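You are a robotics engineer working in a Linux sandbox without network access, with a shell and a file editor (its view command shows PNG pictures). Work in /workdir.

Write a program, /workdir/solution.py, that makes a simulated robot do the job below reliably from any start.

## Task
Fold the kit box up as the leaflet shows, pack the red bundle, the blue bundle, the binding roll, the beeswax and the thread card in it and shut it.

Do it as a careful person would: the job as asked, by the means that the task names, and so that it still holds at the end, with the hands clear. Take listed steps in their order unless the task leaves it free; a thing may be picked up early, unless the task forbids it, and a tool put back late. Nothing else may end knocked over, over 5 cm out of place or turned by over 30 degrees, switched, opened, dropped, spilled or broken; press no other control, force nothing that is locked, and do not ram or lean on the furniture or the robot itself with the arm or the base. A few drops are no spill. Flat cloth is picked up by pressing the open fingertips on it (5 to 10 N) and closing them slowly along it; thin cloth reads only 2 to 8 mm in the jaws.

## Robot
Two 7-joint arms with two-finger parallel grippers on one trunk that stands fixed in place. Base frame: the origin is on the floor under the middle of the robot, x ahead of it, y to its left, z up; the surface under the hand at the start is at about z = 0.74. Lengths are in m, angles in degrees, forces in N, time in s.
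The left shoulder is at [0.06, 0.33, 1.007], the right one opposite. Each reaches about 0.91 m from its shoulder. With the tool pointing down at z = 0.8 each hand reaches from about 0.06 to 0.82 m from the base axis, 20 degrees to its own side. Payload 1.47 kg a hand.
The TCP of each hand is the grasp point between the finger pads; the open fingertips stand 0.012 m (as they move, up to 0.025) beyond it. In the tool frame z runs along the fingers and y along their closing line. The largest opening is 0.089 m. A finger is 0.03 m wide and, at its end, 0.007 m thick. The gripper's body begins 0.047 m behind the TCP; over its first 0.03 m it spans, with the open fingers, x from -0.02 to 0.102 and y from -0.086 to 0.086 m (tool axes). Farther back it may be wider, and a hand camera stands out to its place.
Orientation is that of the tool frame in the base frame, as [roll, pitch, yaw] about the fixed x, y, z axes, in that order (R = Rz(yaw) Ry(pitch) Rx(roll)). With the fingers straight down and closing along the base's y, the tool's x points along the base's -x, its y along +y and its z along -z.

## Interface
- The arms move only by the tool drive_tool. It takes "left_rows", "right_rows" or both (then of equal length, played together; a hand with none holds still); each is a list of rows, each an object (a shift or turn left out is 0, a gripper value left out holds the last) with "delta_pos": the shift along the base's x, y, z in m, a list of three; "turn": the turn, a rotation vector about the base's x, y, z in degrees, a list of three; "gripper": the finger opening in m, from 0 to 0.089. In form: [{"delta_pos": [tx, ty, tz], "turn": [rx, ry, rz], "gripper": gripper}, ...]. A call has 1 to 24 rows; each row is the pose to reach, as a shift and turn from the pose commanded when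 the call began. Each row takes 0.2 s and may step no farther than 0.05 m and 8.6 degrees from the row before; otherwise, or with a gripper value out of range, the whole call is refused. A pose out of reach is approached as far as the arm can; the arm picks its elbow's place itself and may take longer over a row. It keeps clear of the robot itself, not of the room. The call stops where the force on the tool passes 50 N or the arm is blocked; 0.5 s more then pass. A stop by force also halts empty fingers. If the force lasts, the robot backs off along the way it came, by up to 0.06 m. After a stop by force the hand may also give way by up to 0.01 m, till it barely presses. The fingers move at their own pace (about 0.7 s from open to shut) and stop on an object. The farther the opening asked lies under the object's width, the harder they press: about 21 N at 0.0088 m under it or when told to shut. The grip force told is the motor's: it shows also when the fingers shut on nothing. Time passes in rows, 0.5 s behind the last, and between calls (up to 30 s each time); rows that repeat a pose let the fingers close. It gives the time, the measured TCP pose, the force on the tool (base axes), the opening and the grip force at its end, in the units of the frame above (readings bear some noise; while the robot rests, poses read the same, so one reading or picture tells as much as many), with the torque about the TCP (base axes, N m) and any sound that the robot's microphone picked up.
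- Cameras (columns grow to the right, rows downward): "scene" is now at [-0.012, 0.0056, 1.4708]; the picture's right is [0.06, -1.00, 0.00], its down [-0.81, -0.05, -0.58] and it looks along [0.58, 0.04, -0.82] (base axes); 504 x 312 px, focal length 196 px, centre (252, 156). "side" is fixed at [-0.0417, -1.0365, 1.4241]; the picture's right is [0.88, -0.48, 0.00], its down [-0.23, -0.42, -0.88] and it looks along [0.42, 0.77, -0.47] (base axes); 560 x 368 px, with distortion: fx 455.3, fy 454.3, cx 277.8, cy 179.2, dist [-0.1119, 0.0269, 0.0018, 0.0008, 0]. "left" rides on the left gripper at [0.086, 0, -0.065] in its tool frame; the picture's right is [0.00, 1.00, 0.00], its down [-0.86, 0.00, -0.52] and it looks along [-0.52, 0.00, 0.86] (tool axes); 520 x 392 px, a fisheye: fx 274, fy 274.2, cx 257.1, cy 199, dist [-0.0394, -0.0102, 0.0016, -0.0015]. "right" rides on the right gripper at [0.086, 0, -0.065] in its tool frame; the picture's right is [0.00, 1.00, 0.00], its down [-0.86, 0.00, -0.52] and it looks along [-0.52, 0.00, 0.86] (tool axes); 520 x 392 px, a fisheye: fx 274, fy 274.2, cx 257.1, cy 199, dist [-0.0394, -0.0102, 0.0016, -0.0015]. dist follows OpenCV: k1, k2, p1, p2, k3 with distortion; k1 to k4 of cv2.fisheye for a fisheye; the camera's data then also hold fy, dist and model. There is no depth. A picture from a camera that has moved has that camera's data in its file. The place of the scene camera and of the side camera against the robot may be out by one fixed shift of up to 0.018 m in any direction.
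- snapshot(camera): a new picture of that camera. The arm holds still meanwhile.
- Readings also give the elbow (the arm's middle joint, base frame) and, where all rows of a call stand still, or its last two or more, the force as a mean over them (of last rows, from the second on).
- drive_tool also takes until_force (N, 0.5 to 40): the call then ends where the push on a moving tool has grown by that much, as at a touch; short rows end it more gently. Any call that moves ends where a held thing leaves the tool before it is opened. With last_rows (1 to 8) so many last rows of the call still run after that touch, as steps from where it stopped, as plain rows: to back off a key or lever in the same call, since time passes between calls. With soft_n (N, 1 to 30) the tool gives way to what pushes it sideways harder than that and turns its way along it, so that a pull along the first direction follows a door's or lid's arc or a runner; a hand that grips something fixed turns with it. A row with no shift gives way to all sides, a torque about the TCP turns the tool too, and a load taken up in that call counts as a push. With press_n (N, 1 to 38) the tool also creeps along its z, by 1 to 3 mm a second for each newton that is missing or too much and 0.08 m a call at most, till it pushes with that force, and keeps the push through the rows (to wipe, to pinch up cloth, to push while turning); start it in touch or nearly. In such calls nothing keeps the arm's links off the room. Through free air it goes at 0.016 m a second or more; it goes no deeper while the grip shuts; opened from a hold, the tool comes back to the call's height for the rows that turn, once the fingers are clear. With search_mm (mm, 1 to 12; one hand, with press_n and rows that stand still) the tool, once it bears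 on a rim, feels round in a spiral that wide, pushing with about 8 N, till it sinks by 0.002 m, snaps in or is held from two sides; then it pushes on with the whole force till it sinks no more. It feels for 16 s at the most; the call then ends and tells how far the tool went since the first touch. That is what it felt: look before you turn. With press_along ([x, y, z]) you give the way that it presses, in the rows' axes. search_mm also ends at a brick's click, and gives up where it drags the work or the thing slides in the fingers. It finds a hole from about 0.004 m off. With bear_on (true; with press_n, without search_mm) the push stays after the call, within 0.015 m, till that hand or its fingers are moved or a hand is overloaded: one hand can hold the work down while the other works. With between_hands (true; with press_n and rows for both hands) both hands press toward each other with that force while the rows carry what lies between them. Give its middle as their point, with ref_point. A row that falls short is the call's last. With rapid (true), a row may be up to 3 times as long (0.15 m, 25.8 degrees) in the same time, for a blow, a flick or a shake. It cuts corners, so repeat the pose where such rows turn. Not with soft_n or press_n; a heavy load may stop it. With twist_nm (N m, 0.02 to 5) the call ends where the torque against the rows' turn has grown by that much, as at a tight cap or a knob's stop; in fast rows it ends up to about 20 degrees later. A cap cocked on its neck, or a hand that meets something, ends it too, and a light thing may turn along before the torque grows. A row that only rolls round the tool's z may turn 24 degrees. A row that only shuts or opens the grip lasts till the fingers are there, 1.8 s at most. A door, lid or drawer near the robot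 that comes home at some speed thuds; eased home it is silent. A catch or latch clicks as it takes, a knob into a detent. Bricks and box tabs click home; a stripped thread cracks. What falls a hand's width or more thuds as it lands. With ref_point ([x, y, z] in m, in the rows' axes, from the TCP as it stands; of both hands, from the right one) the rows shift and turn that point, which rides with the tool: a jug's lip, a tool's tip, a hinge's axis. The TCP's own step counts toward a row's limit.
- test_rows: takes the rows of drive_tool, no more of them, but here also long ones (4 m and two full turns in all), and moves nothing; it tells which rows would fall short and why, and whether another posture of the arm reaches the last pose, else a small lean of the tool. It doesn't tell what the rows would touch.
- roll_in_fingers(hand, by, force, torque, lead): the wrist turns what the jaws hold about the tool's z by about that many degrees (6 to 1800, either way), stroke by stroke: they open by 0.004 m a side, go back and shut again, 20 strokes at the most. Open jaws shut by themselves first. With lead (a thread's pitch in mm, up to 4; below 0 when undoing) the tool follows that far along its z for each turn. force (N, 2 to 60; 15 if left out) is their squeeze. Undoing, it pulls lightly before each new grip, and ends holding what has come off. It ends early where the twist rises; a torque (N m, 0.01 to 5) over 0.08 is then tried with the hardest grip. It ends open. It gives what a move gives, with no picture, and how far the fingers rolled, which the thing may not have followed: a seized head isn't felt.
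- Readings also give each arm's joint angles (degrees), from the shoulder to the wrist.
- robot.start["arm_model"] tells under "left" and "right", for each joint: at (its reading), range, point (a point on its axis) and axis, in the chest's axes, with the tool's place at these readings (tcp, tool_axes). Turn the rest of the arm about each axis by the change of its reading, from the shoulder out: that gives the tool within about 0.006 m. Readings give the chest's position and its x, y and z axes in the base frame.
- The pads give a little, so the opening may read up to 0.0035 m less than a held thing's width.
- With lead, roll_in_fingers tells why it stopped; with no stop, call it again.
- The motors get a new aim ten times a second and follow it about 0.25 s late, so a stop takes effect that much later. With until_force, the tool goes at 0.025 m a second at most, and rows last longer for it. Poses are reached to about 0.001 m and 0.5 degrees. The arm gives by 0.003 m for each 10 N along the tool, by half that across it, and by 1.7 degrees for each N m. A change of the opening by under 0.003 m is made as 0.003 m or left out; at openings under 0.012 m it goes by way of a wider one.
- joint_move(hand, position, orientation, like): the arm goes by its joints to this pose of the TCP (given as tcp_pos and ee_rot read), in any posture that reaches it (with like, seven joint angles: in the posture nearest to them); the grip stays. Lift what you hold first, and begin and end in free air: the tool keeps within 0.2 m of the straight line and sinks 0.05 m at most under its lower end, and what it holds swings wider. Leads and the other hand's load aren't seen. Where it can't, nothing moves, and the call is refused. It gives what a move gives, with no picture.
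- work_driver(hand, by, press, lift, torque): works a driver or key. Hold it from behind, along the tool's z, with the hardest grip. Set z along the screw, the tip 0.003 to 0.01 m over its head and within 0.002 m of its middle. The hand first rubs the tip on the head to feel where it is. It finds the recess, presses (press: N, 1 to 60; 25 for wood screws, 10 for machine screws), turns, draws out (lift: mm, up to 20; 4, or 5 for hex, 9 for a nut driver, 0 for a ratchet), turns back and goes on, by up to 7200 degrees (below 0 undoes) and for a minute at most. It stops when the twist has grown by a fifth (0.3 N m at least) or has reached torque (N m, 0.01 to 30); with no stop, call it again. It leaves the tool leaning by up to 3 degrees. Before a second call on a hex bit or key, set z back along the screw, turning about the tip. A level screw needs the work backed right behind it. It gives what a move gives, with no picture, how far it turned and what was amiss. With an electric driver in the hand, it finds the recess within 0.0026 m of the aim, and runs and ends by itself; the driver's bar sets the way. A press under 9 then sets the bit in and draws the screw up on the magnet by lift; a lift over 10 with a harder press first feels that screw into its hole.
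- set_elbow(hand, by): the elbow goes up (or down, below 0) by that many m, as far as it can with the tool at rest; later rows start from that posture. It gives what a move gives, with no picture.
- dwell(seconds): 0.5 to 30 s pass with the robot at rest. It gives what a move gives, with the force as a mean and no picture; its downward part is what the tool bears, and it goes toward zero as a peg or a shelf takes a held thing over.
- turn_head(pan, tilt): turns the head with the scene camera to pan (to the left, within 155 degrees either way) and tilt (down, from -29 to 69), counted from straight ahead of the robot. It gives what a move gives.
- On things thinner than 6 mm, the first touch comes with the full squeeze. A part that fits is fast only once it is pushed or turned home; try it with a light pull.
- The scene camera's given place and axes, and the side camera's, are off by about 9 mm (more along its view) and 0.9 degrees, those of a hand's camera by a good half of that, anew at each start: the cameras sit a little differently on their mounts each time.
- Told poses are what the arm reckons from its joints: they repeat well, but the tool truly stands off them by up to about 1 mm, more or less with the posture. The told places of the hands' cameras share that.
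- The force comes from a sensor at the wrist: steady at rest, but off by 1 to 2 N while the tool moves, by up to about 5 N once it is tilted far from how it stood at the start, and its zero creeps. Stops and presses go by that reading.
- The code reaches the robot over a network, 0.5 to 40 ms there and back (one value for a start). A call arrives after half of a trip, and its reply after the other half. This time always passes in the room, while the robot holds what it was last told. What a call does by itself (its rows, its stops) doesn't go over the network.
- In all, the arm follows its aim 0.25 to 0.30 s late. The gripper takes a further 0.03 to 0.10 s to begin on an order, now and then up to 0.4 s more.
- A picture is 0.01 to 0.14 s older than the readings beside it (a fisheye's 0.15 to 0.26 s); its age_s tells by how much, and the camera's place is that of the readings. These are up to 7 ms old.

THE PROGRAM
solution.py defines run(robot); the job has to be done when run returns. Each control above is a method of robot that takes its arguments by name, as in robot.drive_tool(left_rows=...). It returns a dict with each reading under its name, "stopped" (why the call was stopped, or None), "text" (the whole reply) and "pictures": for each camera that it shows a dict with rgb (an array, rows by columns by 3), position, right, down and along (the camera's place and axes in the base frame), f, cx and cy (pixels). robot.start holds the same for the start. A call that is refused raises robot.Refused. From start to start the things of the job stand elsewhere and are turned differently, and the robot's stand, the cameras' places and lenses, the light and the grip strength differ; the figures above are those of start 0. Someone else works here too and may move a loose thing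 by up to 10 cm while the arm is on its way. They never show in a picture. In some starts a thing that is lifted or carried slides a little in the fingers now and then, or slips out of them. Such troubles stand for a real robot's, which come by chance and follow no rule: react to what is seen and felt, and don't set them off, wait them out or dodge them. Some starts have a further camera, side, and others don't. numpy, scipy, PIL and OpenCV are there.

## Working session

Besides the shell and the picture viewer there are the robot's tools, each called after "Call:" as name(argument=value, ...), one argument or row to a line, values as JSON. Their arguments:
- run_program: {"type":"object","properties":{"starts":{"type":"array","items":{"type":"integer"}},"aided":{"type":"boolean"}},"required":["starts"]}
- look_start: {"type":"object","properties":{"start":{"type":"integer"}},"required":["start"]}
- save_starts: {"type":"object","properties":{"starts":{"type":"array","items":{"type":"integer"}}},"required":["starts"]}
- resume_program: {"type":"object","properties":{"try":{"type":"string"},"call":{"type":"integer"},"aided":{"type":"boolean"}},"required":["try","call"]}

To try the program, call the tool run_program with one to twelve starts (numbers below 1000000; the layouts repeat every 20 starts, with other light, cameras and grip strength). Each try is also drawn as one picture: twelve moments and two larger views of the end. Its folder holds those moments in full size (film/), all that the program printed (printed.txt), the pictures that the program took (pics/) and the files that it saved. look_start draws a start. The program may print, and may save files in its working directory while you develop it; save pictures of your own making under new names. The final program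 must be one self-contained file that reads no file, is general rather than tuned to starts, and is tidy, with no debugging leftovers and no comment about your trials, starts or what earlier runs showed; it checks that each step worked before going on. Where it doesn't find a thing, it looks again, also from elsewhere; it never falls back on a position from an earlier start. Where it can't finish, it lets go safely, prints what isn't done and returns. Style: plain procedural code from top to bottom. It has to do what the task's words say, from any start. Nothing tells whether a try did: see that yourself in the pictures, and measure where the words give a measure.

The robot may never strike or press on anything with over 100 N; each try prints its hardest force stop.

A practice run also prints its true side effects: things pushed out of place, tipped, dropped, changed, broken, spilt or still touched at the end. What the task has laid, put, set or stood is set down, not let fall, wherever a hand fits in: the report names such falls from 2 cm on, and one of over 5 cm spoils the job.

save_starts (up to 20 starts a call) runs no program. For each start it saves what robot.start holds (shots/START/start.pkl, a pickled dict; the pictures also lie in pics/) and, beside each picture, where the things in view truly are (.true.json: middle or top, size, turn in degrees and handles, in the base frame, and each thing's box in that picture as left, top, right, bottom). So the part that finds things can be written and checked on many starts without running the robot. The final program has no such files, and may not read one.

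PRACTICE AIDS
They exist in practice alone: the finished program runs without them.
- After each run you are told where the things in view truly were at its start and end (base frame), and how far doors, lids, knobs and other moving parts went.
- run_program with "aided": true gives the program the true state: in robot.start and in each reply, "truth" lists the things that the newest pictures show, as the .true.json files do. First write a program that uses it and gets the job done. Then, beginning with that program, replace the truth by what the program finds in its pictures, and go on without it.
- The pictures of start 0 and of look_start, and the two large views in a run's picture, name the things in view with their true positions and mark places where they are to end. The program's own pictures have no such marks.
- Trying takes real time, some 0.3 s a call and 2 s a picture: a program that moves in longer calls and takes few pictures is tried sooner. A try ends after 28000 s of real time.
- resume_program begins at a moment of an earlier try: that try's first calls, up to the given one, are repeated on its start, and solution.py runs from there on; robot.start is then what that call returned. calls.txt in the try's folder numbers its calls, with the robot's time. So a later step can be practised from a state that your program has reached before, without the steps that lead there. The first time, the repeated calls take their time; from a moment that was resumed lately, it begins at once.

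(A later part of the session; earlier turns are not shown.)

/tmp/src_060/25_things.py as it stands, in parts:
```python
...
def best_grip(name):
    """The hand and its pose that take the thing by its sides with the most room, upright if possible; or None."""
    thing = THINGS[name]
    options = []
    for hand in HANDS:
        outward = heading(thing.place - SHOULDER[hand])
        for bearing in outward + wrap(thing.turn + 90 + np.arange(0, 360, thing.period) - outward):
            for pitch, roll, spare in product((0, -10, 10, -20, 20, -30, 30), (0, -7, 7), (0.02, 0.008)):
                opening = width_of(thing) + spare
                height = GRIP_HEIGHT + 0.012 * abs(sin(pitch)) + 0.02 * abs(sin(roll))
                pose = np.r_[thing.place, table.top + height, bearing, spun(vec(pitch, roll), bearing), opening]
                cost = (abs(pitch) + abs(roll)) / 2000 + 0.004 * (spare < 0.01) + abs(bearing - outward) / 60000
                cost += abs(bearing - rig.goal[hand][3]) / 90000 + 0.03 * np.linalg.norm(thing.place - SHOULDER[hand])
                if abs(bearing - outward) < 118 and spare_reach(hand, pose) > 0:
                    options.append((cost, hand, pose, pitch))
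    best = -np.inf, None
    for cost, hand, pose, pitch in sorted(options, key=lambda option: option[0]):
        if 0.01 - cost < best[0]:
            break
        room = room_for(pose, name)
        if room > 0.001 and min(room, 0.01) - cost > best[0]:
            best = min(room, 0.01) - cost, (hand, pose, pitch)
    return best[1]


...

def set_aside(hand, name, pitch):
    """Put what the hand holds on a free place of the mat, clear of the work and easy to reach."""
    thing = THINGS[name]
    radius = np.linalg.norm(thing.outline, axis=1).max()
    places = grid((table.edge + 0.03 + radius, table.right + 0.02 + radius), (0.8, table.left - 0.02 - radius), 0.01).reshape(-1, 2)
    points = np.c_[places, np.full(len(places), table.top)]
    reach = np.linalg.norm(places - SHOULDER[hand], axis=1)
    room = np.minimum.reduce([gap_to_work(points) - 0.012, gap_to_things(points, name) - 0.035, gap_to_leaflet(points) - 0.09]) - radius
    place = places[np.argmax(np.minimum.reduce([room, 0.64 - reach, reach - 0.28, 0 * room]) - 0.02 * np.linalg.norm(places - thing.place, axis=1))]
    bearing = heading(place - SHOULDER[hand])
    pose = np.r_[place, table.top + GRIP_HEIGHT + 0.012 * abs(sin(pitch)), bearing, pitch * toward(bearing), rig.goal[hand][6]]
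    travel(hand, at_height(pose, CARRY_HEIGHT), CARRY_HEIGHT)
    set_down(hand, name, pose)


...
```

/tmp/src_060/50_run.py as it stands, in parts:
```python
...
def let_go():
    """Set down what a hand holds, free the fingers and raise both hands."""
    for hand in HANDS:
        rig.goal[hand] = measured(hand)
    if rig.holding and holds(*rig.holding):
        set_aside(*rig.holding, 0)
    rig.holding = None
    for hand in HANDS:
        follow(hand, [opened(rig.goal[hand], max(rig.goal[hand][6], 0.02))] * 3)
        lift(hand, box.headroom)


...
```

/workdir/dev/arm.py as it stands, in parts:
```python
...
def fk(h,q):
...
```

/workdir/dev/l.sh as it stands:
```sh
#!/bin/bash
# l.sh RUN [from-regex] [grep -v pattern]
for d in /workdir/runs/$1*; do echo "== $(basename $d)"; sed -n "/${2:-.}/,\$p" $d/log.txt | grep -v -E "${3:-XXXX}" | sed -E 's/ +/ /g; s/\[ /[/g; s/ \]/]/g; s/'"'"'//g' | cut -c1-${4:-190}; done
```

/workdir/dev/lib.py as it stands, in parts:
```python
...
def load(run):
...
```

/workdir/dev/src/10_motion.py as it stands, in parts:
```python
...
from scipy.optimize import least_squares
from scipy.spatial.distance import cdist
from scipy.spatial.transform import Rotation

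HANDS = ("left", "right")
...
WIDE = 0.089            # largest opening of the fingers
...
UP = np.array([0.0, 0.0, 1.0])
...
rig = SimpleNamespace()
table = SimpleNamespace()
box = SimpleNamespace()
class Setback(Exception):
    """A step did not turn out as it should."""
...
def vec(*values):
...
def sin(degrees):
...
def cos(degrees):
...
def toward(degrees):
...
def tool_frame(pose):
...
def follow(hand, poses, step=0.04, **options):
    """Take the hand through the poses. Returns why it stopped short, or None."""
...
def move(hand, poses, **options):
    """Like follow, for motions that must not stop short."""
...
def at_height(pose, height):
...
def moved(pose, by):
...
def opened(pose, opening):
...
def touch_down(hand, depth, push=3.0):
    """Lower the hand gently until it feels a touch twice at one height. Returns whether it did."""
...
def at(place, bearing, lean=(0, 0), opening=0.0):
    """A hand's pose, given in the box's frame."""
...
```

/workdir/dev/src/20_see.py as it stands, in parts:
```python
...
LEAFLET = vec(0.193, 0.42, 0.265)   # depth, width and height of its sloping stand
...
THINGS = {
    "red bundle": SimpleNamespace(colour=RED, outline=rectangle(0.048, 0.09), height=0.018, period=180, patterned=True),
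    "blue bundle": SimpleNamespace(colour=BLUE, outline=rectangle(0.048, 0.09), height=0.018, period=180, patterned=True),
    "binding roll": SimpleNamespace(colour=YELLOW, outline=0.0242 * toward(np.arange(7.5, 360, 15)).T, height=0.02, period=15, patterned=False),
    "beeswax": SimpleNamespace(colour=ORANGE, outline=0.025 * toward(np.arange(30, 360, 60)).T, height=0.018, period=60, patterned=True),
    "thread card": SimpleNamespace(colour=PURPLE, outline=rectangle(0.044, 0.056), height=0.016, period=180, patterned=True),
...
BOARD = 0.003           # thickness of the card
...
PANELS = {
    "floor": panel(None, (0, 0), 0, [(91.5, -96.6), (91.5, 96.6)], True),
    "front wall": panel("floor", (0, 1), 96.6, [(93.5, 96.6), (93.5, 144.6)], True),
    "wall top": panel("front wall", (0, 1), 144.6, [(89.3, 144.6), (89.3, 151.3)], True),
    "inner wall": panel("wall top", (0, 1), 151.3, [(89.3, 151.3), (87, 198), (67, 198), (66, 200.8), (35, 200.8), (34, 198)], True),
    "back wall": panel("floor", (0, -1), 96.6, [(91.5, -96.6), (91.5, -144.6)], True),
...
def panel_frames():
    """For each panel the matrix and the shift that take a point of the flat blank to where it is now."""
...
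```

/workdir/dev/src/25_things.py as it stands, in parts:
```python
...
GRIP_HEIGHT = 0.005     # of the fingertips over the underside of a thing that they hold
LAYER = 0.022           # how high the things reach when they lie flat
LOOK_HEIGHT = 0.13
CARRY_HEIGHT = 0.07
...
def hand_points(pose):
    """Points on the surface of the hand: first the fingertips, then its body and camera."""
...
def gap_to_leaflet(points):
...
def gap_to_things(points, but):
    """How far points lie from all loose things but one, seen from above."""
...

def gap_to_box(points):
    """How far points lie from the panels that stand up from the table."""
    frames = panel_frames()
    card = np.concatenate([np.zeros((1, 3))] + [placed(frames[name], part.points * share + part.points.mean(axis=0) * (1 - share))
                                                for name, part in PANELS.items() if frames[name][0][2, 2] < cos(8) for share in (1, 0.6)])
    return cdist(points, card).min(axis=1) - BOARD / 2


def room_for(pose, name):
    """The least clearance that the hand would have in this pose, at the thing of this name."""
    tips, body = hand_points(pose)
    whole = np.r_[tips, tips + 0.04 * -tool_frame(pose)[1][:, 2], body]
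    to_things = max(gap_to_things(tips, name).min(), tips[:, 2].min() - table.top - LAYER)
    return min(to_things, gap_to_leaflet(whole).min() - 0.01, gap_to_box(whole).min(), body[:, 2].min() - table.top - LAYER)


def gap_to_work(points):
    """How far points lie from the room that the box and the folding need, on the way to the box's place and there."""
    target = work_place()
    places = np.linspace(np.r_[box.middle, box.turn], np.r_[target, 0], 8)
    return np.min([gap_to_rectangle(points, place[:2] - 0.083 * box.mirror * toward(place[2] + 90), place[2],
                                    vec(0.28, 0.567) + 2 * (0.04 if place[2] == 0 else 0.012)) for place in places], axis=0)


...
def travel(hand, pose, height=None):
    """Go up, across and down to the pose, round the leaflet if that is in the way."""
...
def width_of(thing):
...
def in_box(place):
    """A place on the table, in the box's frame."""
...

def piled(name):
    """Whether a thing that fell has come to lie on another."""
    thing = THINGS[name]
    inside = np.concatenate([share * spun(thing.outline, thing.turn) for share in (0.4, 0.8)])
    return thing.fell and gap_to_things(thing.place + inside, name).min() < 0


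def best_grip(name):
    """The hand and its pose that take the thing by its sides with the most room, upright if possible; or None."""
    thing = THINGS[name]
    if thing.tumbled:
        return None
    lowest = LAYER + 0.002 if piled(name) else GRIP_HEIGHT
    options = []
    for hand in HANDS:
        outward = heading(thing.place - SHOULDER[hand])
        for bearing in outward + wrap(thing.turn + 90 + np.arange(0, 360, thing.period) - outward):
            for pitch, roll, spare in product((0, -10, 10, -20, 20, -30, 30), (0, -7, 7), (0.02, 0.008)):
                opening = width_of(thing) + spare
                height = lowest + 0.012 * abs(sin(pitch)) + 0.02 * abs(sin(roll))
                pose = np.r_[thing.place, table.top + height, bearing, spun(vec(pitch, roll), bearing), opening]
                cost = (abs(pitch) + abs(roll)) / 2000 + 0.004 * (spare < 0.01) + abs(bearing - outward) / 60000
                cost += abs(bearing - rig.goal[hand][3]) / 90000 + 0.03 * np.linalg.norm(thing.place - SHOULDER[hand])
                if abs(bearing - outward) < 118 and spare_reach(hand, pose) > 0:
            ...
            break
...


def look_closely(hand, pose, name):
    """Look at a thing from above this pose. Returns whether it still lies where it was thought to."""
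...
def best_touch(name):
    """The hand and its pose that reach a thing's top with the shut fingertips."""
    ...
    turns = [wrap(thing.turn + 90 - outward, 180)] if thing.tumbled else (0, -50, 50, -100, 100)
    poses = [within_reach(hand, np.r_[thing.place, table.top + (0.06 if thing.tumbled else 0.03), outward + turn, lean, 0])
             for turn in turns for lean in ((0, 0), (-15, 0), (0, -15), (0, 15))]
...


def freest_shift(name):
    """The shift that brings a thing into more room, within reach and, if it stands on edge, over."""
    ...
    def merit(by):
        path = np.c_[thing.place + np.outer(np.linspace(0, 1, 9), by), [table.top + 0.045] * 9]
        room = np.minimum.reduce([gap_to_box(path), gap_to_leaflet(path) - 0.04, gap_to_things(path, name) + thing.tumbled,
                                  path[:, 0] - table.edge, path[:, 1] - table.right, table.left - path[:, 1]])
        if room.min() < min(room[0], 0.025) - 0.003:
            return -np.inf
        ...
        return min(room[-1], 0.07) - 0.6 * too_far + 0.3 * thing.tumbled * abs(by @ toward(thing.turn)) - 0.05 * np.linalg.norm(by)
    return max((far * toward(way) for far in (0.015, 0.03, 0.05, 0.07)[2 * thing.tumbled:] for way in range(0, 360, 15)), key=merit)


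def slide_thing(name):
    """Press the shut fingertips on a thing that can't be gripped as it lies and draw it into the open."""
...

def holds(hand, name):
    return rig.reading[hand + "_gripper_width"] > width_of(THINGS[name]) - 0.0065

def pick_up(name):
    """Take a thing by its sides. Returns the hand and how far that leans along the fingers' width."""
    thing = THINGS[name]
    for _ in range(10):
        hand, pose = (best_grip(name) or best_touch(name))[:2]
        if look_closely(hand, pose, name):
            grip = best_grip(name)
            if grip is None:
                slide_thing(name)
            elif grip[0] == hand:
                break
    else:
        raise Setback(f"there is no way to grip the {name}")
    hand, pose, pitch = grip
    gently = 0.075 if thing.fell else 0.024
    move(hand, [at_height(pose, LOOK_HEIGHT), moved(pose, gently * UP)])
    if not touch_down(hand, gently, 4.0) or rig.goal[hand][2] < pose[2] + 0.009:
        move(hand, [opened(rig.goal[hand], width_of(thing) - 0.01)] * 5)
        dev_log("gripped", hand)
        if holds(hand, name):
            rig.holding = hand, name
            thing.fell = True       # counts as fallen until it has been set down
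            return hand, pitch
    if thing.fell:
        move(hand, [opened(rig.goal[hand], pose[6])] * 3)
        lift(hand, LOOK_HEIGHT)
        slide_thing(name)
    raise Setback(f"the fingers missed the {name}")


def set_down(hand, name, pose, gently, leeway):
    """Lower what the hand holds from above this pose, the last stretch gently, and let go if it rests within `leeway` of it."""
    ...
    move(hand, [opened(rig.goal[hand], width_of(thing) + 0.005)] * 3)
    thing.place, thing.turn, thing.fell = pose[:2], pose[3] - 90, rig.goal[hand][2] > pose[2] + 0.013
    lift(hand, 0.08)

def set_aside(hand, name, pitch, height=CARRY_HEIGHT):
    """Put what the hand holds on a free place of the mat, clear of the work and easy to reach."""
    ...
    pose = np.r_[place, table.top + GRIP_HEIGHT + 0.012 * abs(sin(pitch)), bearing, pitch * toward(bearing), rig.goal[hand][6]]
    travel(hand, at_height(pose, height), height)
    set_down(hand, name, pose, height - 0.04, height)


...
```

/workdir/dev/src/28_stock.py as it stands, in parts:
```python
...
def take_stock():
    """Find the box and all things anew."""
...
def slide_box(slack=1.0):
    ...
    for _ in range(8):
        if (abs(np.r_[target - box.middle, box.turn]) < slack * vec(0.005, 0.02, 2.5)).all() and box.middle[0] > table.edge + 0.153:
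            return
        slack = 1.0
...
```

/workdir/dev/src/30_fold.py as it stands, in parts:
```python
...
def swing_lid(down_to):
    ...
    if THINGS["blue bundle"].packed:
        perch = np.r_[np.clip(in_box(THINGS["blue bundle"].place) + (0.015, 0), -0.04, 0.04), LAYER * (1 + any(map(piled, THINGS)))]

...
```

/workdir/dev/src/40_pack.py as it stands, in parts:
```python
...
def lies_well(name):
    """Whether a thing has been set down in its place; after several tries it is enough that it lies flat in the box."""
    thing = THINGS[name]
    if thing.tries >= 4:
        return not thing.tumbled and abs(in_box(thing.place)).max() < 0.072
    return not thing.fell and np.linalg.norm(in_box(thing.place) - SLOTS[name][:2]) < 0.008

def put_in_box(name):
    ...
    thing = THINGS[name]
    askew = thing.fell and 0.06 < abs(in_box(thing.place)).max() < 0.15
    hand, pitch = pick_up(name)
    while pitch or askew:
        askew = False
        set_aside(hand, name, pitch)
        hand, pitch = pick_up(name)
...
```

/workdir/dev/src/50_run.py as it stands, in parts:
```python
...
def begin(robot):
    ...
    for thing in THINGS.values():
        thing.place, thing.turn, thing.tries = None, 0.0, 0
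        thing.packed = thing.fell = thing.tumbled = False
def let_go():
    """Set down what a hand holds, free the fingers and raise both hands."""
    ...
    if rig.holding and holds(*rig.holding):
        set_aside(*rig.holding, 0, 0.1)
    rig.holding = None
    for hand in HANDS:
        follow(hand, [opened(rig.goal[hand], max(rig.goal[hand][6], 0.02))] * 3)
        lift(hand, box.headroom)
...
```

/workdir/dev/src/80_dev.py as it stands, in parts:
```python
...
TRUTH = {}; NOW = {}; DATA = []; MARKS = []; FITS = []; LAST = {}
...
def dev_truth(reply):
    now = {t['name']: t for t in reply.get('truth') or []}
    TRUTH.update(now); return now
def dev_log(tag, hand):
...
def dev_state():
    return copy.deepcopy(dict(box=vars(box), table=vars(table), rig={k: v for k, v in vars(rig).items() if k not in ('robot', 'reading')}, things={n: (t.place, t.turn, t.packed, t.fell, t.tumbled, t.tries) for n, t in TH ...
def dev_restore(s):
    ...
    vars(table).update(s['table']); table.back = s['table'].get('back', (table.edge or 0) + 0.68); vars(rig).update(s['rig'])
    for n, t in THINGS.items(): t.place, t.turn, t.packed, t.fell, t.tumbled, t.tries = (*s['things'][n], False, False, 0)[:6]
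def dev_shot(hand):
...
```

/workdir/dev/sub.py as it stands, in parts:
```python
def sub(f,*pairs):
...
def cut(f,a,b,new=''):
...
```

```bash
cd /workdir && python3 - <<'E'
import pickle, numpy as np
for r in ('053_start80','053_start83','053_start96'):
    D=pickle.load(open(f'/workdir/runs/{r}/data.pkl','rb'))
    print(r,[(m['k'],m['time']) for m in D['marks']][:8])
    print([(d['time'],t['centre'][0]) for d in D['data'] for t in d['truth'] or [] if t['name']=='kit box leaflet' and d['time']<700])
    s=D['marks'][6]['state']; print(s['table']['leaflet'], s['table']['edge'], s['box']['middle'], s['box']['mirror'])
E
sed -n 1,40p dev/arm.py
```

```text
053_start80 [(0, 0.0), (1, 32.5), (2, 190.1), (3, 254.1), (4, 314.9), (5, 374.4), (6, 594.0), (7, 752.6)]
[(42.6, 0.77), (69.6, 0.77), (135.6, 0.77), (135.6, 0.77), (638.9, 0.773), (638.9, 0.773)]
namespace(place=array([0.7715, 0.035 ]), turn=0.0) 0.30000000000000016 [0.4948133  0.07606026] 1
053_start83 [(0, 0.0), (1, 30.4), (2, 187.2), (3, 255.2), (4, 316.7), (5, 377.5), (6, 476.4), (7, 590.5)]
[(132.0, 0.774), (132.0, 0.774), (538.6, 0.777), (538.6, 0.777)]
namespace(place=array([0.7735, 0.05  ]), turn=0.0) 0.2520000000000001 [0.49437041 0.07441384] 1
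053_start96 [(0, 0.0), (1, 32.2), (2, 164.8), (3, 246.9), (4, 309.2), (5, 373.7), (6, 472.9), (7, 627.6)]
[(4.1, 0.679), (4.1, 0.679), (11.8, 0.679), (11.8, 0.679), (112.3, 0.679), (112.3, 0.679), (481.0, 0.679), (481.0, 0.679), (516.5, 0.682), (516.5, 0.682), (519.6, 0.682), (519.6, 0.682), (529.4, 0.682), (529.4, 0.682), (574.3, 0.682), (574.3, 0.682), (636.2, 0.682), (636.2, 0.682)]
namespace(place=array([ 0.67844121, -0.0833678 ]), turn=-2.0) 0.2520000000000001 [0.42420913 0.08301246] 1
import pickle, numpy as np
from scipy.spatial.transform import Rotation as R
from scipy.optimize import least_squares
np.set_printoptions(precision=3, suppress=True, linewidth=200)
M=pickle.load(open('/workdir/shots/0/start.pkl','rb'))['arm_model']
def fk(h,q):
    m=M[h]; Rm=np.eye(3); t=np.zeros(3)
    for a,p,ax,qq in zip(m['at'],m['point'],m['axis'],q):
        r=R.from_rotvec(np.array(ax)*(qq-a),degrees=True).as_matrix(); p=np.array(p)
        t=t+Rm@(p-r@p); Rm=Rm@r
    return Rm@np.array(m['tcp'])+t+[0,0,1.007], Rm@np.array(m['tool_axes']).T
def ik(h,p,A,like):
    def res(q):
        p1,A1=fk(h,q); return np.r_[(p1-p)*1e4,R.from_matrix(A1@A.T).as_rotvec(degrees=True)*100,q-like]
    return least_squares(res,like).x
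OUT={'left':1,'right':-1}
def canon(h,q):
    p,A=fk(h,q); az=np.degrees(np.arctan2(p[1]-0.33*OUT[h],p[0]-0.06)); hd=np.degrees(np.arctan2(A[1,0],A[0,0]))
    j7=OUT[h]*((hd-az+180)%360-180)
    return np.array([-OUT[h]*az,15,0,q[3],0,q[5],j7])
```

```bash
cd /workdir && cat > /tmp/g.py <<'E'
import sys; sys.path.insert(0,'/workdir/dev')
exec(open('/workdir/dev/lib.py').read())
from arm import fk
for r,a,b in (('053_start96',470,520),('053_start80',135,640),('053_start83',130,540)):
    D=pickle.load(open(f'/workdir/runs/{r}/data.pkl','rb'))
    s=D['marks'][6]['state']; vars(table).update(s['table'])
    print(r,[t for d in D['data'] for t in d['truth'] or [] if t['name']=='kit box leaflet'][0])
    out=[]
    for j in D['joints']:
        if a<j[0]<b:
            for h,q in zip(HANDS,j[2:]):
                p,A=fk(h,q[:7]); p=q[10:13]
                tip=p+A[:,2]*0.025
                tips=tip+np.array([(x,y,0) for x in(-.015,.015) for y in(-.007,.007)])@A.T
                body=tip+np.array([(x,y,-u) for x in(-.03,.03) for y in(-.05,.05) for u in(.06,.1,.2)]+[(.11,y,-u) for y in(-.03,.03) for u in (.07,.12)])@A.T
                out.append((round(min(gap_to_leaflet(tips).min(),gap_to_leaflet(body).min())*1000),round(gap_to_leaflet(tips).min()*1000),j[0],j[1],h,np.round(tip,3)))
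    for o in sorted(out,key=lambda o:o[0])[:4]: print('  ',o)
E
python3 /tmp/g.py; dev/l.sh 053_start96 "6 the far wing" | head -14 | cut -c1-140
```

```text
053_start96 {'name': 'kit box leaflet', 'centre': [0.679, -0.078, 0.873], 'size': [0.42, 0.193, 0.265], 'yaw': -91.0, 'tilt': 0, 'foot_top_z': [0.74, 1.005]}
   (4, 4, 493.2, 6, 'right', array([ 0.571, -0.149,  0.747]))
   (6, 6, 490.4, 6, 'right', array([ 0.572, -0.149,  0.752]))
   (6, 6, 492.4, 6, 'right', array([ 0.572, -0.149,  0.752]))
   (19, 19, 494.3, 6, 'right', array([ 0.553, -0.15 ,  0.747]))
053_start80 {'name': 'kit box leaflet', 'centre': [0.77, 0.034, 0.873], 'size': [0.42, 0.193, 0.265], 'yaw': -90.0, 'tilt': 0, 'foot_top_z': [0.74, 1.005]}
   (28, 35, 159.7, 1, 'left', array([0.633, 0.08 , 0.744]))
   (33, 41, 148.0, 1, 'left', array([0.627, 0.079, 0.739]))
   (34, 41, 148.8, 1, 'left', array([0.627, 0.079, 0.739]))
   (41, 41, 145.5, 1, 'left', array([0.627, 0.08 , 0.752]))
053_start83 {'name': 'kit box leaflet', 'centre': [0.774, 0.048, 0.873], 'size': [0.42, 0.193, 0.265], 'yaw': -90.0, 'tilt': 0, 'foot_top_z': [0.74, 1.005]}
   (33, 41, 156.4, 1, 'left', array([0.629, 0.08 , 0.744]))
   (38, 45, 144.6, 1, 'left', array([0.625, 0.079, 0.74 ]))
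   (38, 45, 145.3, 1, 'left', array([0.625, 0.079, 0.739]))
   (45, 45, 142.1, 1, 'left', array([0.625, 0.08 , 0.753]))
== 053_start96
6 the far wing t=472.9 real=786
 fit#52 263/0 0.75px at [0.42 0.083] 3.0 err [-1.1 -1.1] -0.0 
 preload t=494.3 r [120.3 -239.3 7.3] F [0.5 0.2 -0.6] 0.0 
 preload t=495.5 r [102.1 -239.5 7.2] F [0.2 0.3 -0.5] 0.0 
the far wing: the finger missed the edge of the far wing
 at [<lambda>:1439, fold_wing:1137, fold_up:1121, pry_up:1082] 495.5
 !! 498.4 stopped in row 3 (left hand): the held thing left the tool; the commanded pose is now the measured o []
 fit#56 318/15 0.51px at [0.425 0.082] 2.1 err [4.3 -2.5] -0.9 fw=87(89) fs=94(89) 
 spot#56 red bundle 1.75 [0.465 0.39] err [0. 1.] 1 
 spot#56 blue bundle 1.51 [0.674 0.318] err [0. 3.] 0 
 spot#56 binding roll 1.10 [0.526 -0.448] err [192. -71.] 1 
 spot#56 beeswax 0.56 [0.5 0.387] err [-27. 827.] -5 NO
 spot#56 thread card 1.68 [0.404 -0.452] err [1. 0.] -1 
```

```bash
cd /workdir && cat runs/0[45]*/log.txt runs/06[01]*/log.txt | grep gripped | awk '{print $NF}' | sort | uniq -c | tr '\n' ' ' && python3 - <<'E'
exec(open('dev/sub.py').read())
sub('10_motion.py', "from scipy.spatial.distance import cdist\n", "")
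cut('25_things.py', 'def gap_to_box(', 'def gap_to_work(', '''def gap_to_box(points):
    """How far points lie from the panels that stand up from the table."""
    gaps = [np.ones(len(points))]
    for name, (axes, origin) in panel_frames().items():
        if axes[2, 2] < cos(10):
            local, rim = (points - origin) @ axes, PANELS[name].rim
            beyond = np.maximum(rim.min(axis=0) - local[:, :2], local[:, :2] - rim.max(axis=0)).clip(0)
            gaps.append(np.linalg.norm(np.c_[beyond, local[:, 2]], axis=1) - BOARD / 2)
    return np.min(gaps, axis=0)


def room_for(pose, name):
    """The least clearance that the hand would have in this pose, at the thing of this name; no wall may pass between the fingers."""
    tips, body = hand_points(pose)
    swept = np.concatenate(np.linspace(tips[::2], tips[1::2], 30))
    whole = np.r_[swept, swept - 0.04 * tool_frame(pose)[1][:, 2], body]
    return min(gap_to_things(tips, name).min(), gap_to_leaflet(whole).min() - 0.01, gap_to_box(whole).min() - 0.002,
               body[:, 2].min() - table.top - LAYER)


''')
cut('25_things.py', 'def piled(', 'def best_grip(')
sub('25_things.py', '''    if thing.tumbled:
        return None
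    lowest = LAYER + 0.002 if piled(name) else GRIP_HEIGHT
''', '', "height = lowest + 0.012", "height = GRIP_HEIGHT + 0.012",
"table.top + (0.06 if thing.tumbled else 0.03)", "table.top + (0.06 if thing.fell else 0.03)",
"gap_to_things(path, name) + thing.tumbled,", "gap_to_things(path, name) + steep,",
'''    thing = THINGS[name]

    def merit(by):''', '''    thing = THINGS[name]
    steep = thing.top > 2 * LAYER

    def merit(by):''',
"if room.min() < min(room[0], 0.025) - 0.003:", "if room.min() < min(room[0], 0.025) - 0.003:",
"[2 * thing.tumbled:]", "[2 * steep:]")
cut('25_things.py', 'def slide_thing(', 'def holds(', '''def feel_top(name):
    """Lower the shut fingertips on a thing and note how high its top is. Returns the hand."""
    thing = THINGS[name]
    hand, pose = best_touch(name)
    if thing.tumbled:
        away = freest_shift(name)
        pose = moved(pose, 0.004 * away / np.linalg.norm(away))
    move(hand, [at_height(pose, LOOK_HEIGHT), at_height(pose, 0.095)])
    touch_down(hand, 0.085, 2.5)
    thing.top = rig.goal[hand][2] - table.top
    dev_log("top", hand)
    return hand


def slide_thing(hand, name):
    """Draw the thing that the fingertips rest on into the open."""
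    if THINGS[name].top > 0.012:
        follow(hand, [moved(rig.goal[hand], freest_shift(name))], 0.004, press_n=5, press_along=[0, 0, -1])
    dev_log("slid", hand)
    take_stock()


def lay_flat(name):
    """Feel how a thing that fell has come to lie, and draw it off whatever it stands against or lies on."""
    thing = THINGS[name]
    for _ in range(3):
        for _ in range(2):
            hand, pose = best_touch(name)
            look_closely(hand, moved(pose, -0.05 * toward(pose[3])), name)
        hand = feel_top(name)
        if 0.012 < thing.top < thing.height + 0.01 and not thing.tumbled:
            return
        slide_thing(hand, name)
    raise Setback(f"the {name} does not lie flat")


''')
cut('25_things.py', 'def pick_up(', 'def set_down(', '''def pick_up(name):
    """Take a thing by its sides. Returns the hand and how far that leans along the fingers' width."""
    thing = THINGS[name]
    if thing.fell:
        lay_flat(name)
    for _ in range(10):
        hand, pose = (best_grip(name) or best_touch(name))[:2]
        if look_closely(hand, pose, name):
            grip = best_grip(name)
            if grip is None:
                slide_thing(feel_top(name), name)
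            elif grip[0] == hand:
                break
    else:
        raise Setback(f"there is no way to grip the {name}")
    hand, pose, pitch = grip
    gently = 0.055 if gap_to_box(pose[None, :3])[0] < 0.07 else 0.024
    move(hand, [at_height(pose, LOOK_HEIGHT), moved(pose, gently * UP)])
    if touch_down(hand, gently, 4.0) and rig.goal[hand][2] > pose[2] + 0.009:
        raise Setback(f"the fingers met something beside the {name}")
    move(hand, [opened(rig.goal[hand], width_of(thing) - 0.01)] * 5)
    dev_log("gripped", hand)
    if not holds(hand, name) or rig.reading[hand + "_gripper_width"] > width_of(thing) + 0.002:
        raise Setback(f"the fingers did not close on the {name} as they should")
    rig.holding = hand, name
    thing.fell = True       # until it has been set down
    return hand, pitch


''')
sub('25_things.py', "thing.place, thing.turn, thing.fell = pose[:2], pose[3] - 90, rig.goal[hand][2] > pose[2] + 0.013",
 "thing.place, thing.turn, thing.top = pose[:2], pose[3] - 90, rig.goal[hand][2] - GRIP_HEIGHT + thing.height - table.top\n    thing.fell = rig.goal[hand][2] > pose[2] + 0.013",
 "thing.fell = True       # until it has been set down", "thing.fell, thing.top = True, np.inf        # until it has been set down")
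sub('40_pack.py', '''    askew = thing.fell and 0.06 < abs(in_box(thing.place)).max() < 0.15
''', '', '''    while pitch or askew:
        askew = False
''', '''    while pitch:
''', "return not thing.tumbled and abs(in_box(thing.place)).max() < 0.072", "return thing.top < 2 * LAYER and abs(in_box(thing.place)).max() < 0.072",
"lies flat in the box", "lies low enough in the box")
sub('30_fold.py', "LAYER * (1 + any(map(piled, THINGS)))]", "max(thing.top for thing in THINGS.values())]")
sub('50_run.py', "thing.place, thing.turn, thing.tries = None, 0.0, 0", "thing.place, thing.turn, thing.top, thing.tries = None, 0.0, thing.height, 0",
 "max(rig.goal[hand][6], 0.02)", 'np.clip(rig.reading[hand + "_gripper_width"] + 0.008, 0.02, WIDE)')
sub('28_stock.py', '''        if (abs(np.r_[target - box.middle, box.turn]) < slack * vec(0.005, 0.02, 2.5)).all() and box.middle[0] > table.edge + 0.153:
''', '''        beside_wings = [at(vec(u, -0.24, 0), 0)[:3] for u in (0.15, -0.135)]
        if ((abs(np.r_[target - box.middle, box.turn]) < slack * vec(0.005, 0.02, 2.5)).all() and box.middle[0] > table.edge + 0.153
                and gap_to_leaflet(beside_wings[0]) > 0.007 and beside_wings[1][0] > table.edge + 0.004):
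''')
sub('80_dev.py', "t.fell, t.tumbled, t.tries) for", "t.fell, t.tumbled, t.tries, t.top) for", "t.fell, t.tumbled, t.tries = (*s['things'][n], False, False, 0)[:6]", "t.fell, t.tumbled, t.tries, t.top = (*s['things'][n], False, False, 0, 0.021)[:7]",
"    TRUTH.update(now); return now", """    n = 'kit box leaflet'
    if n in now and n in TRUTH and abs(np.subtract(now[n]['centre'], TRUTH[n]['centre'])).max() > 0.0015: print('   !! LEAFLET', rig.reading['time'], TRUTH[n]['centre'], now[n]['centre'])
    TRUTH.update(now); return now""")
E
dev/droptest.sh 053_start83 10 15 '{"red bundle": (0.085, -0.04, 0), "blue bundle": (-0.03, 0.08, 0), "binding roll": (-0.083, 0.05, 0), "beeswax": (0.05, -0.02, 90), "thread card": (-0.04, 0.022, 0)}'
```

```text
      1 0.0326       2 0.0328       1 0.0331       1 0.0332       1 0.0336       1 0.0337       1 0.0374       1 0.0381       2 0.0384       1 0.0431      24 0.0432       1 0.0433       8 0.0435       5 0.0437      10 0.0439       7 0.044       8 0.0441       3 0.0442       2 0.0444       5 0.0445       1 0.0447       1 0.0448       1 0.0451       1 0.0456       1 0.0467       1 0.0468       1 0.0471       3 0.0472       8 0.0473       4 0.0474       8 0.0475      11 0.0476       7 0.0477       7 0.0479      35 0.048      12 0.0481       2 0.0483       8 0.0484       4 0.0485       1 0.0487       1 0.0488       1 0.0493       1 0.0499 time 828.1 ['546 828.1 s dwell']
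```

Call:
resume_program(
  try="053_start83",
  call=546,
  aided=true,
)

```text
start 83: the program ran to its end; ended at 1788 s after 691 calls; force stops 0; side effects: kit thread was dropped, not set down; thread card was let fall 5 cm into its place; picture: runs/063_start83/film.png
truly, at the start (base frame, m): kit box middle [0.403, 0.081, 0.741], turned 179.0 degrees; red bundle middle [0.421, 0.422, 0.749], turned -9.0 degrees; kit box inside top [0.403, 0.08, 0.743], turned 179.0 degrees; blue bundle middle [0.439, 0.321, 0.749], turned 22.0 degrees; binding roll middle [0.597, -0.494, 0.75], turned 24.0 degrees; beeswax middle [0.319, -0.338, 0.749], turned -94.0 degrees; thread card middle [0.418, -0.518, 0.748], turned 160.0 degrees; kit box left side middle [0.519, 0.079, 0.741], turned to 0.0 degrees (shut 90.0, open 0.0); kit box left front ear middle [0.521, 0.202, 0.741], turned to -0.0 degrees (shut 90.0, open 0.0); kit box left back ear middle [0.516, -0.041, 0.741], turned to 0.0 degrees (shut 90.0, open 0.0); kit box leaflet middle [0.774, 0.048, 0.873], turned -90.0 degrees; kit box front wall middle [0.405, 0.202, 0.741], turned to -0.0 degrees (shut 90.0, open 0.0); kit box wall top middle [0.406, 0.23, 0.741], turned to -0.0 degrees (shut 90.0, open 0.0); kit box back wall middle [0.401, -0.039, 0.741], turned to -0.0 degrees (shut 90.0, open 0.0); kit box inner wall middle [0.406, 0.256, 0.741], turned to 0.0 degrees (shut 90.0, open 0.0); kit box lid flap middle [0.397, -0.266, 0.741], turned to 0.0 degrees (shut 90.0, open 0.0)
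truly, at the end (base frame, m): kit box middle [0.46, 0.162, 0.741], turned 177.0 degrees; red bundle middle [0.503, 0.116, 0.752], turned -93.0 degrees; kit box inside top [0.46, 0.16, 0.743], turned 177.0 degrees; blue bundle middle [0.433, 0.152, 0.752], turned -2.0 degrees; binding roll middle [0.418, 0.101, 0.753], turned 45.0 degrees; beeswax middle [0.51, 0.205, 0.752], turned 57.0 degrees; thread card middle [0.425, 0.195, 0.759], turned 179.0 degrees; kit box right side middle [0.368, 0.166, 0.766], turned to 89.2 degrees (shut 90.0, open 0.0); kit box right back ear middle [0.391, 0.071, 0.766], turned to 88.1 degrees (shut 90.0, open 0.0); kit box right front ear middle [0.401, 0.258, 0.766], turned to 89.6 degrees (shut 90.0, open 0.0); kit box wall top middle [0.464, 0.256, 0.79], turned to 86.3 degrees (shut 90.0, open 0.0); kit box inner wall middle [0.464, 0.252, 0.766], turned to 92.9 degrees (shut 90.0, open 0.0); kit box back wall middle [0.454, 0.042, 0.744], turned to 5.3 degrees (shut 90.0, open 0.0); kit box front wall middle [0.464, 0.259, 0.766], turned to 89.4 degrees (shut 90.0, open 0.0); kit box left back ear middle [0.52, 0.066, 0.766], turned to 89.2 degrees (shut 90.0, open 0.0); kit box left side middle [0.551, 0.158, 0.766], turned to 89.1 degrees (shut 90.0, open 0.0)
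truly, parts that move: kit box left side turns from 90 (shut) to 0 (open) degrees: 0 at the start, 0 to 89.1 on the way, 89.1 at the end; kit box left front ear turns from 90 (shut) to 0 (open) degrees: -0 at the start, -0 to 89.6 on the way, 89.6 at the end; kit box left back ear turns from 90 (shut) to 0 (open) degrees: 0 at the start, 0 to 89.2 on the way, 89.2 at the end; kit box front wall turns from 90 (shut) to 0 (open) degrees: -0 at the start, -0 to 89.4 on the way, 89.4 at the end; kit box wall top turns from 90 (shut) to 0 (open) degrees: -0 at the start, -0 to 86.3 on the way, 86.3 at the end; kit box back wall turns from 90 (shut) to 0 (open) degrees: -0 at the start, -0 to 5.3 on the way, 5.3 at the end; kit box inner wall turns from 90 (shut) to 0 (open) degrees: 0 at the start, 0 to 92.9 on the way, 92.9 at the end; kit box lid flap turns from 90 (shut) to 0 (open) degrees: 0 at the start, 0 to 60.3 on the way, 60.3 at the end
```

```bash
cd /workdir && dev/l.sh 063 . "^ +at \[|^ *true|left the tool|fit#" 110 | awk '!/spot#/ || /TUMB|NO|tilt [0-9][0-9]? /' | sed -E 's/ F \[.*\]//' | head -80
```

```text
== 063_start83
10 packing the red bundle t=828.1 real=0
 gripped t=845.6 l [-44.1 330.8 5.3] 0.0481 
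 slip t=848.8 l [38.6 92.4 69.3] 0.0377 
packing the red bundle: the red bundle slipped out of the fingers
 top t=888.8 l [19.3 165. 18.1] 0.0 
 gripped t=901.9 l [17.9 165.8 4.7] 0.0484 
 set t=916.5 l [44.7 -41.7 6.1] 0.0484 
 lies off slot [0.5 -2.1] 0.752
11 packing the blue bundle t=921.1 real=133
 gripped t=932.9 l [94.3 297.5 4.5] 0.0481 
 slip t=935.7 l [36.7 197.2 69.3] 0.038 
packing the blue bundle: the blue bundle slipped out of the fingers
 top t=976.1 l [60.6 234.8 18.2] 0.0 
 gripped t=986.8 l [59.1 236.3 5.5] 0.0481 
 set t=998.7 l [-32. -7.8 3.6] 0.0481 
 lies off slot [3. 0.] 0.752
12 packing the binding roll t=1003.3 real=257
 gripped t=1019.6 r [113. -589.1 4.9] 0.0476 
packing the binding roll: test drop of the binding roll
 top t=1068.0 l [-40.9 51.5 22.7] 0.0 
 gripped t=1082.2 l [-38.9 52.7 5.2] 0.0473 
 set t=1093.4 l [-39.8 -62. 3.8] 0.0473 
 lies off slot [0.4 -1.7] 0.753
13 packing the beeswax t=1098.0 real=377
 gripped t=1115.4 r [-189.1 -495.4 4.] 0.0432 
packing the beeswax: test drop of the beeswax
 spot#31 red bundle 0.96 [0.51 0.045] err [-2.7 -4.4] 10 NO
 spot#31 beeswax 1.22 [0.525 0.066] err [2. -5.] 2 tilt 0 z 0.77 
 spot#32 beeswax 1.00 [0.523 0.082] err [0. 11.] 4 tilt 0 z 0.77 
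 spot#33 beeswax 1.04 [0.518 0.076] err [-5. 5.] -8 tilt 0 z 0.77 
 top t=1161.1 l [50.8 -15.8 38.8] 0.0 
 slid t=1165.3 l [33.8 52. 22.7] 0.0 
 spot#37 beeswax 1.37 [0.513 0.1] err [0. -3.] -4 tilt 44 z 0.764 
 spot#38 beeswax 1.53 [0.508 0.103] err [-5. 0.] 12 tilt 44 z 0.764 
 spot#39 beeswax 1.59 [0.508 0.102] err [-5. -1.] -10 tilt 44 z 0.764 
 top t=1204.0 l [41.9 10.5 39.4] 0.0 
 slid t=1206.3 l [50.1 39.1 24.] 0.0 
 top t=1246.9 l [44.6 25.4 20.6] 0.0 
 top t=1261.8 l [43.8 24.1 23.3] 0.0 
 slid t=1264.1 l [30.5 48.7 23.1] 0.0 
 gripped t=1298.6 l [39.5 49.3 4.8] 0.0432 
 set t=1312.3 l [42.4 45.8 3.7] 0.0432 
 lies off slot [4.4 -0.2] 0.752
14 packing the thread card t=1316.9 real=629
 gripped t=1334.8 r [-64.2 -608. 5.] 0.0439 
packing the thread card: test drop of the thread card
 spot#57 thread card 1.40 [0.427 0.11] err [0. -7.] 0 tilt 41 z 0.762 
 spot#58 thread card 1.29 [0.429 0.112] err [2. -5.] -6 tilt 41 z 0.762 
 spot#59 thread card 1.23 [0.428 0.114] err [1. -3.] -8 tilt 41 z 0.762 
 top t=1385.8 l [-38.3 22. 40.6] 0.0 
 slid t=1388.1 l [-51. 47.3 40.1] 0.0 
 spot#63 thread card 1.42 [0.417 0.135] err [1. -7.] -3 tilt 37 z 0.761 
 spot#64 thread card 1.38 [0.419 0.136] err [3. -6.] -5 tilt 37 z 0.761 
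 spot#65 thread card 1.43 [0.418 0.136] err [2. -6.] -5 tilt 37 z 0.761 
 top t=1427.9 l [-37.7 23. 37.8] 0.0 
 slid t=1430.2 l [-52.2 49.8 28.2] 0.0 
 spot#69 thread card 1.40 [0.417 0.136] err [1. -7.] -3 tilt 36 z 0.761 
 spot#70 thread card 1.29 [0.419 0.14] err [3. -3.] -7 tilt 36 z 0.761 
 spot#71 thread card 1.34 [0.418 0.139] err [2. -4.] -7 tilt 36 z 0.761 
 top t=1469.7 l [-36.9 24.5 39.3] 0.0 
 slid t=1472.0 l [-50.4 48.8 40.1] 0.0 
 spot#75 thread card 1.45 [0.406 0.159] err [1. -5.] -3 tilt 35 z 0.761 
packing the thread card: the thread card does not lie flat
 spot#79 thread card 1.42 [0.406 0.159] err [1. -5.] -3 tilt 35 z 0.761 
 spot#80 thread card 1.32 [0.408 0.16] err [3. -4.] -7 tilt 35 z 0.761 
 spot#81 thread card 1.52 [0.406 0.16] err [1. -4.] -5 tilt 35 z 0.761 
 top t=1532.2 l [-39. 25.7 39.4] 0.0 
 slid t=1534.5 l [-23.9 52.2 35.2] 0.0 
 spot#85 thread card 1.46 [0.413 0.169] err [1. -5.] -4 tilt 34 z 0.76 
 spot#86 thread card 1.53 [0.413 0.17] err [1. -4.] -4 tilt 34 z 0.76 
 spot#87 thread card 1.52 [0.413 0.17] err [1. -4.] -4 tilt 34 z 0.76 
 top t=1571.6 l [-38.3 25.2 37.1] 0.0 
 slid t=1573.8 l [-23.5 51.7 28.2] 0.0 
 spot#91 thread card 1.47 [0.416 0.173] err [0. -5.] -3 tilt 34 z 0.76 
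 spot#92 thread card 1.51 [0.416 0.175] err [0. -3.] -3 tilt 34 z 0.76 
 spot#93 thread card 1.51 [0.416 0.175] err [0. -3.] -5 tilt 34 z 0.76 
 top t=1611.6 l [-37.8 26.6 39.1] 0.0 
 slid t=1613.9 l [-53.2 52.7 28.5] 0.0 
 spot#97 thread card 1.47 [0.417 0.173] err [2. -6.] -3 tilt 33 z 0.76 
```

```bash
cd /workdir && python3 - <<'E'
exec(open('dev/sub.py').read())
sub('25_things.py', '''    return min(gap_to_things(tips, name).min(), gap_to_leaflet(whole).min() - 0.01,''', '''    to_things = gap_to_things(tips, name).min()
    if tips[:, 2].min() > table.top + LAYER:
        to_things = 0.008 + 0.1 * to_things
    return min(to_things, gap_to_leaflet(whole).min() - 0.01,''',
'''def best_grip(name):''', '''def piled(thing):
    return thing.top > thing.height + 0.01


def best_grip(name):''',
'''    thing = THINGS[name]
    options = []
''', '''    thing = THINGS[name]
    if thing.tumbled or thing.top > 2 * LAYER:
        return None
    lowest = LAYER + 0.002 if piled(thing) else GRIP_HEIGHT
    options = []
''', "height = GRIP_HEIGHT + 0.012 * abs(sin(pitch)) + 0.02", "height = lowest + 0.012 * abs(sin(pitch)) + 0.02",
'''    if THINGS[name].top > 0.012:
        follow(hand, [moved(rig.goal[hand], freest_shift(name))], 0.004, press_n=5, press_along=[0, 0, -1])
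    dev_log("slid", hand)
    take_stock()
''', '''    follow(hand, [moved(rig.goal[hand], freest_shift(name))], 0.004, press_n=4, press_along=[0, 0, -1])
    dev_log("slid", hand)
    if THINGS[name].fell:
        THINGS[name].top = None
    take_stock()
''',
'''    touch_down(hand, 0.085, 2.5)
''', '''    if not touch_down(hand, 0.085, 2.5):
        raise Setback(f"the fingers missed the {name}")
''',
'''    hand, pose = best_touch(name)
    if thing.tumbled:
''', '''    for _ in range(2):
        hand, pose = best_touch(name)
        look_closely(hand, moved(pose, -0.05 * toward(pose[3])), name)
    hand, pose = best_touch(name)
    if thing.tumbled:
''', "steep = thing.top > 2 * LAYER", "steep = thing.tumbled or thing.top > 2 * LAYER",
'''    move(hand, [at_height(pose, LOOK_HEIGHT), at_height(pose, 0.095)])
''', '''    travel(hand, at_height(pose, 0.095))
''')
cut('25_things.py', 'def lay_flat(', 'def holds(')
cut('25_things.py', 'def pick_up(', 'def set_down(', '''def find_grip(name):
    """Look closely at a thing, feel how it lies if it fell, and slide it until the fingers can take it."""
    thing = THINGS[name]
    for _ in range(10):
        if thing.top is None or best_grip(name) is None:
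            hand = feel_top(name)
            if best_grip(name) is None:
                slide_thing(hand, name)
                continue
        hand, pose, _ = best_grip(name)
        if look_closely(hand, pose, name):
            grip = best_grip(name)
            if grip and grip[0] == hand:
                return grip
    raise Setback(f"there is no way to grip the {name}")


def pick_up(name):
    """Take a thing by its sides. Returns the hand and how far that leans along the fingers' width."""
    thing = THINGS[name]
    hand, pose, pitch = find_grip(name)
    gently = 0.055 if gap_to_box(pose[None, :3])[0] < 0.07 else 0.024
    move(hand, [at_height(pose, LOOK_HEIGHT), moved(pose, gently * UP)])
    if not touch_down(hand, gently, 4.0) or rig.goal[hand][2] < pose[2] + 0.009:
        move(hand, [opened(rig.goal[hand], width_of(thing) - 0.01)] * 5)
    dev_log("gripped", hand)
    if holds(hand, name) and rig.reading[hand + "_gripper_width"] < width_of(thing) + 0.002:
        rig.holding = hand, name
        thing.hang = rig.goal[hand][2] - table.top
        thing.fell, thing.top = True, None      # until it has been set down
        return hand, pitch
    if piled(thing):
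        let_go()
        slide_thing(feel_top(name), name)
    raise Setback(f"the fingers did not get hold of the {name}")


''')
sub('25_things.py', "def set_aside(hand, name, pitch, height=CARRY_HEIGHT):", "def set_aside(hand, name, pitch):",
'''    travel(hand, at_height(pose, height), height)
    set_down(hand, name, pose, height - 0.04, height)
''', '''    height = CARRY_HEIGHT + thing.hang - GRIP_HEIGHT
    travel(hand, at_height(pose, height), height)
    set_down(hand, name, pose, thing.hang + 0.025, height)
''',
'''    thing.place, thing.turn, thing.top = pose[:2], pose[3] - 90, rig.goal[hand][2] - GRIP_HEIGHT + thing.height - table.top
    thing.fell = rig.goal[hand][2] > pose[2] + 0.013
''', '''    thing.place, thing.turn = pose[:2], pose[3] - 90
    thing.fell = rig.goal[hand][2] > pose[2] + 0.013 or thing.hang > LAYER
    thing.top = None if thing.fell else thing.height + BOARD
''', "steep = thing.tumbled or thing.top > 2 * LAYER", "steep = thing.tumbled or (thing.top or 0) > 2 * LAYER")
sub('40_pack.py', "    while pitch:\n", "    while pitch or thing.hang > LAYER:\n",
"        return thing.top < 2 * LAYER and abs(in_box(thing.place)).max() < 0.072", """        if thing.top is None:
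            feel_top(name)
        return thing.top < 2 * LAYER and abs(in_box(thing.place)).max() < 0.072""")
sub('50_run.py', "set_aside(*rig.holding, 0, 0.1)", "set_aside(*rig.holding, 0)")
E
dev/droptest.sh 053_start84 10 15 '{"red bundle": (0.085, -0.04, 0), "blue bundle": (-0.03, 0.08, 0), "binding roll": (-0.04, -0.03, 0), "beeswax": (0.05, -0.0, 90), "thread card": (-0.04, 0.022, 0)}'
```

```text
time 952.7 ['633 952.7 s dwell']
```

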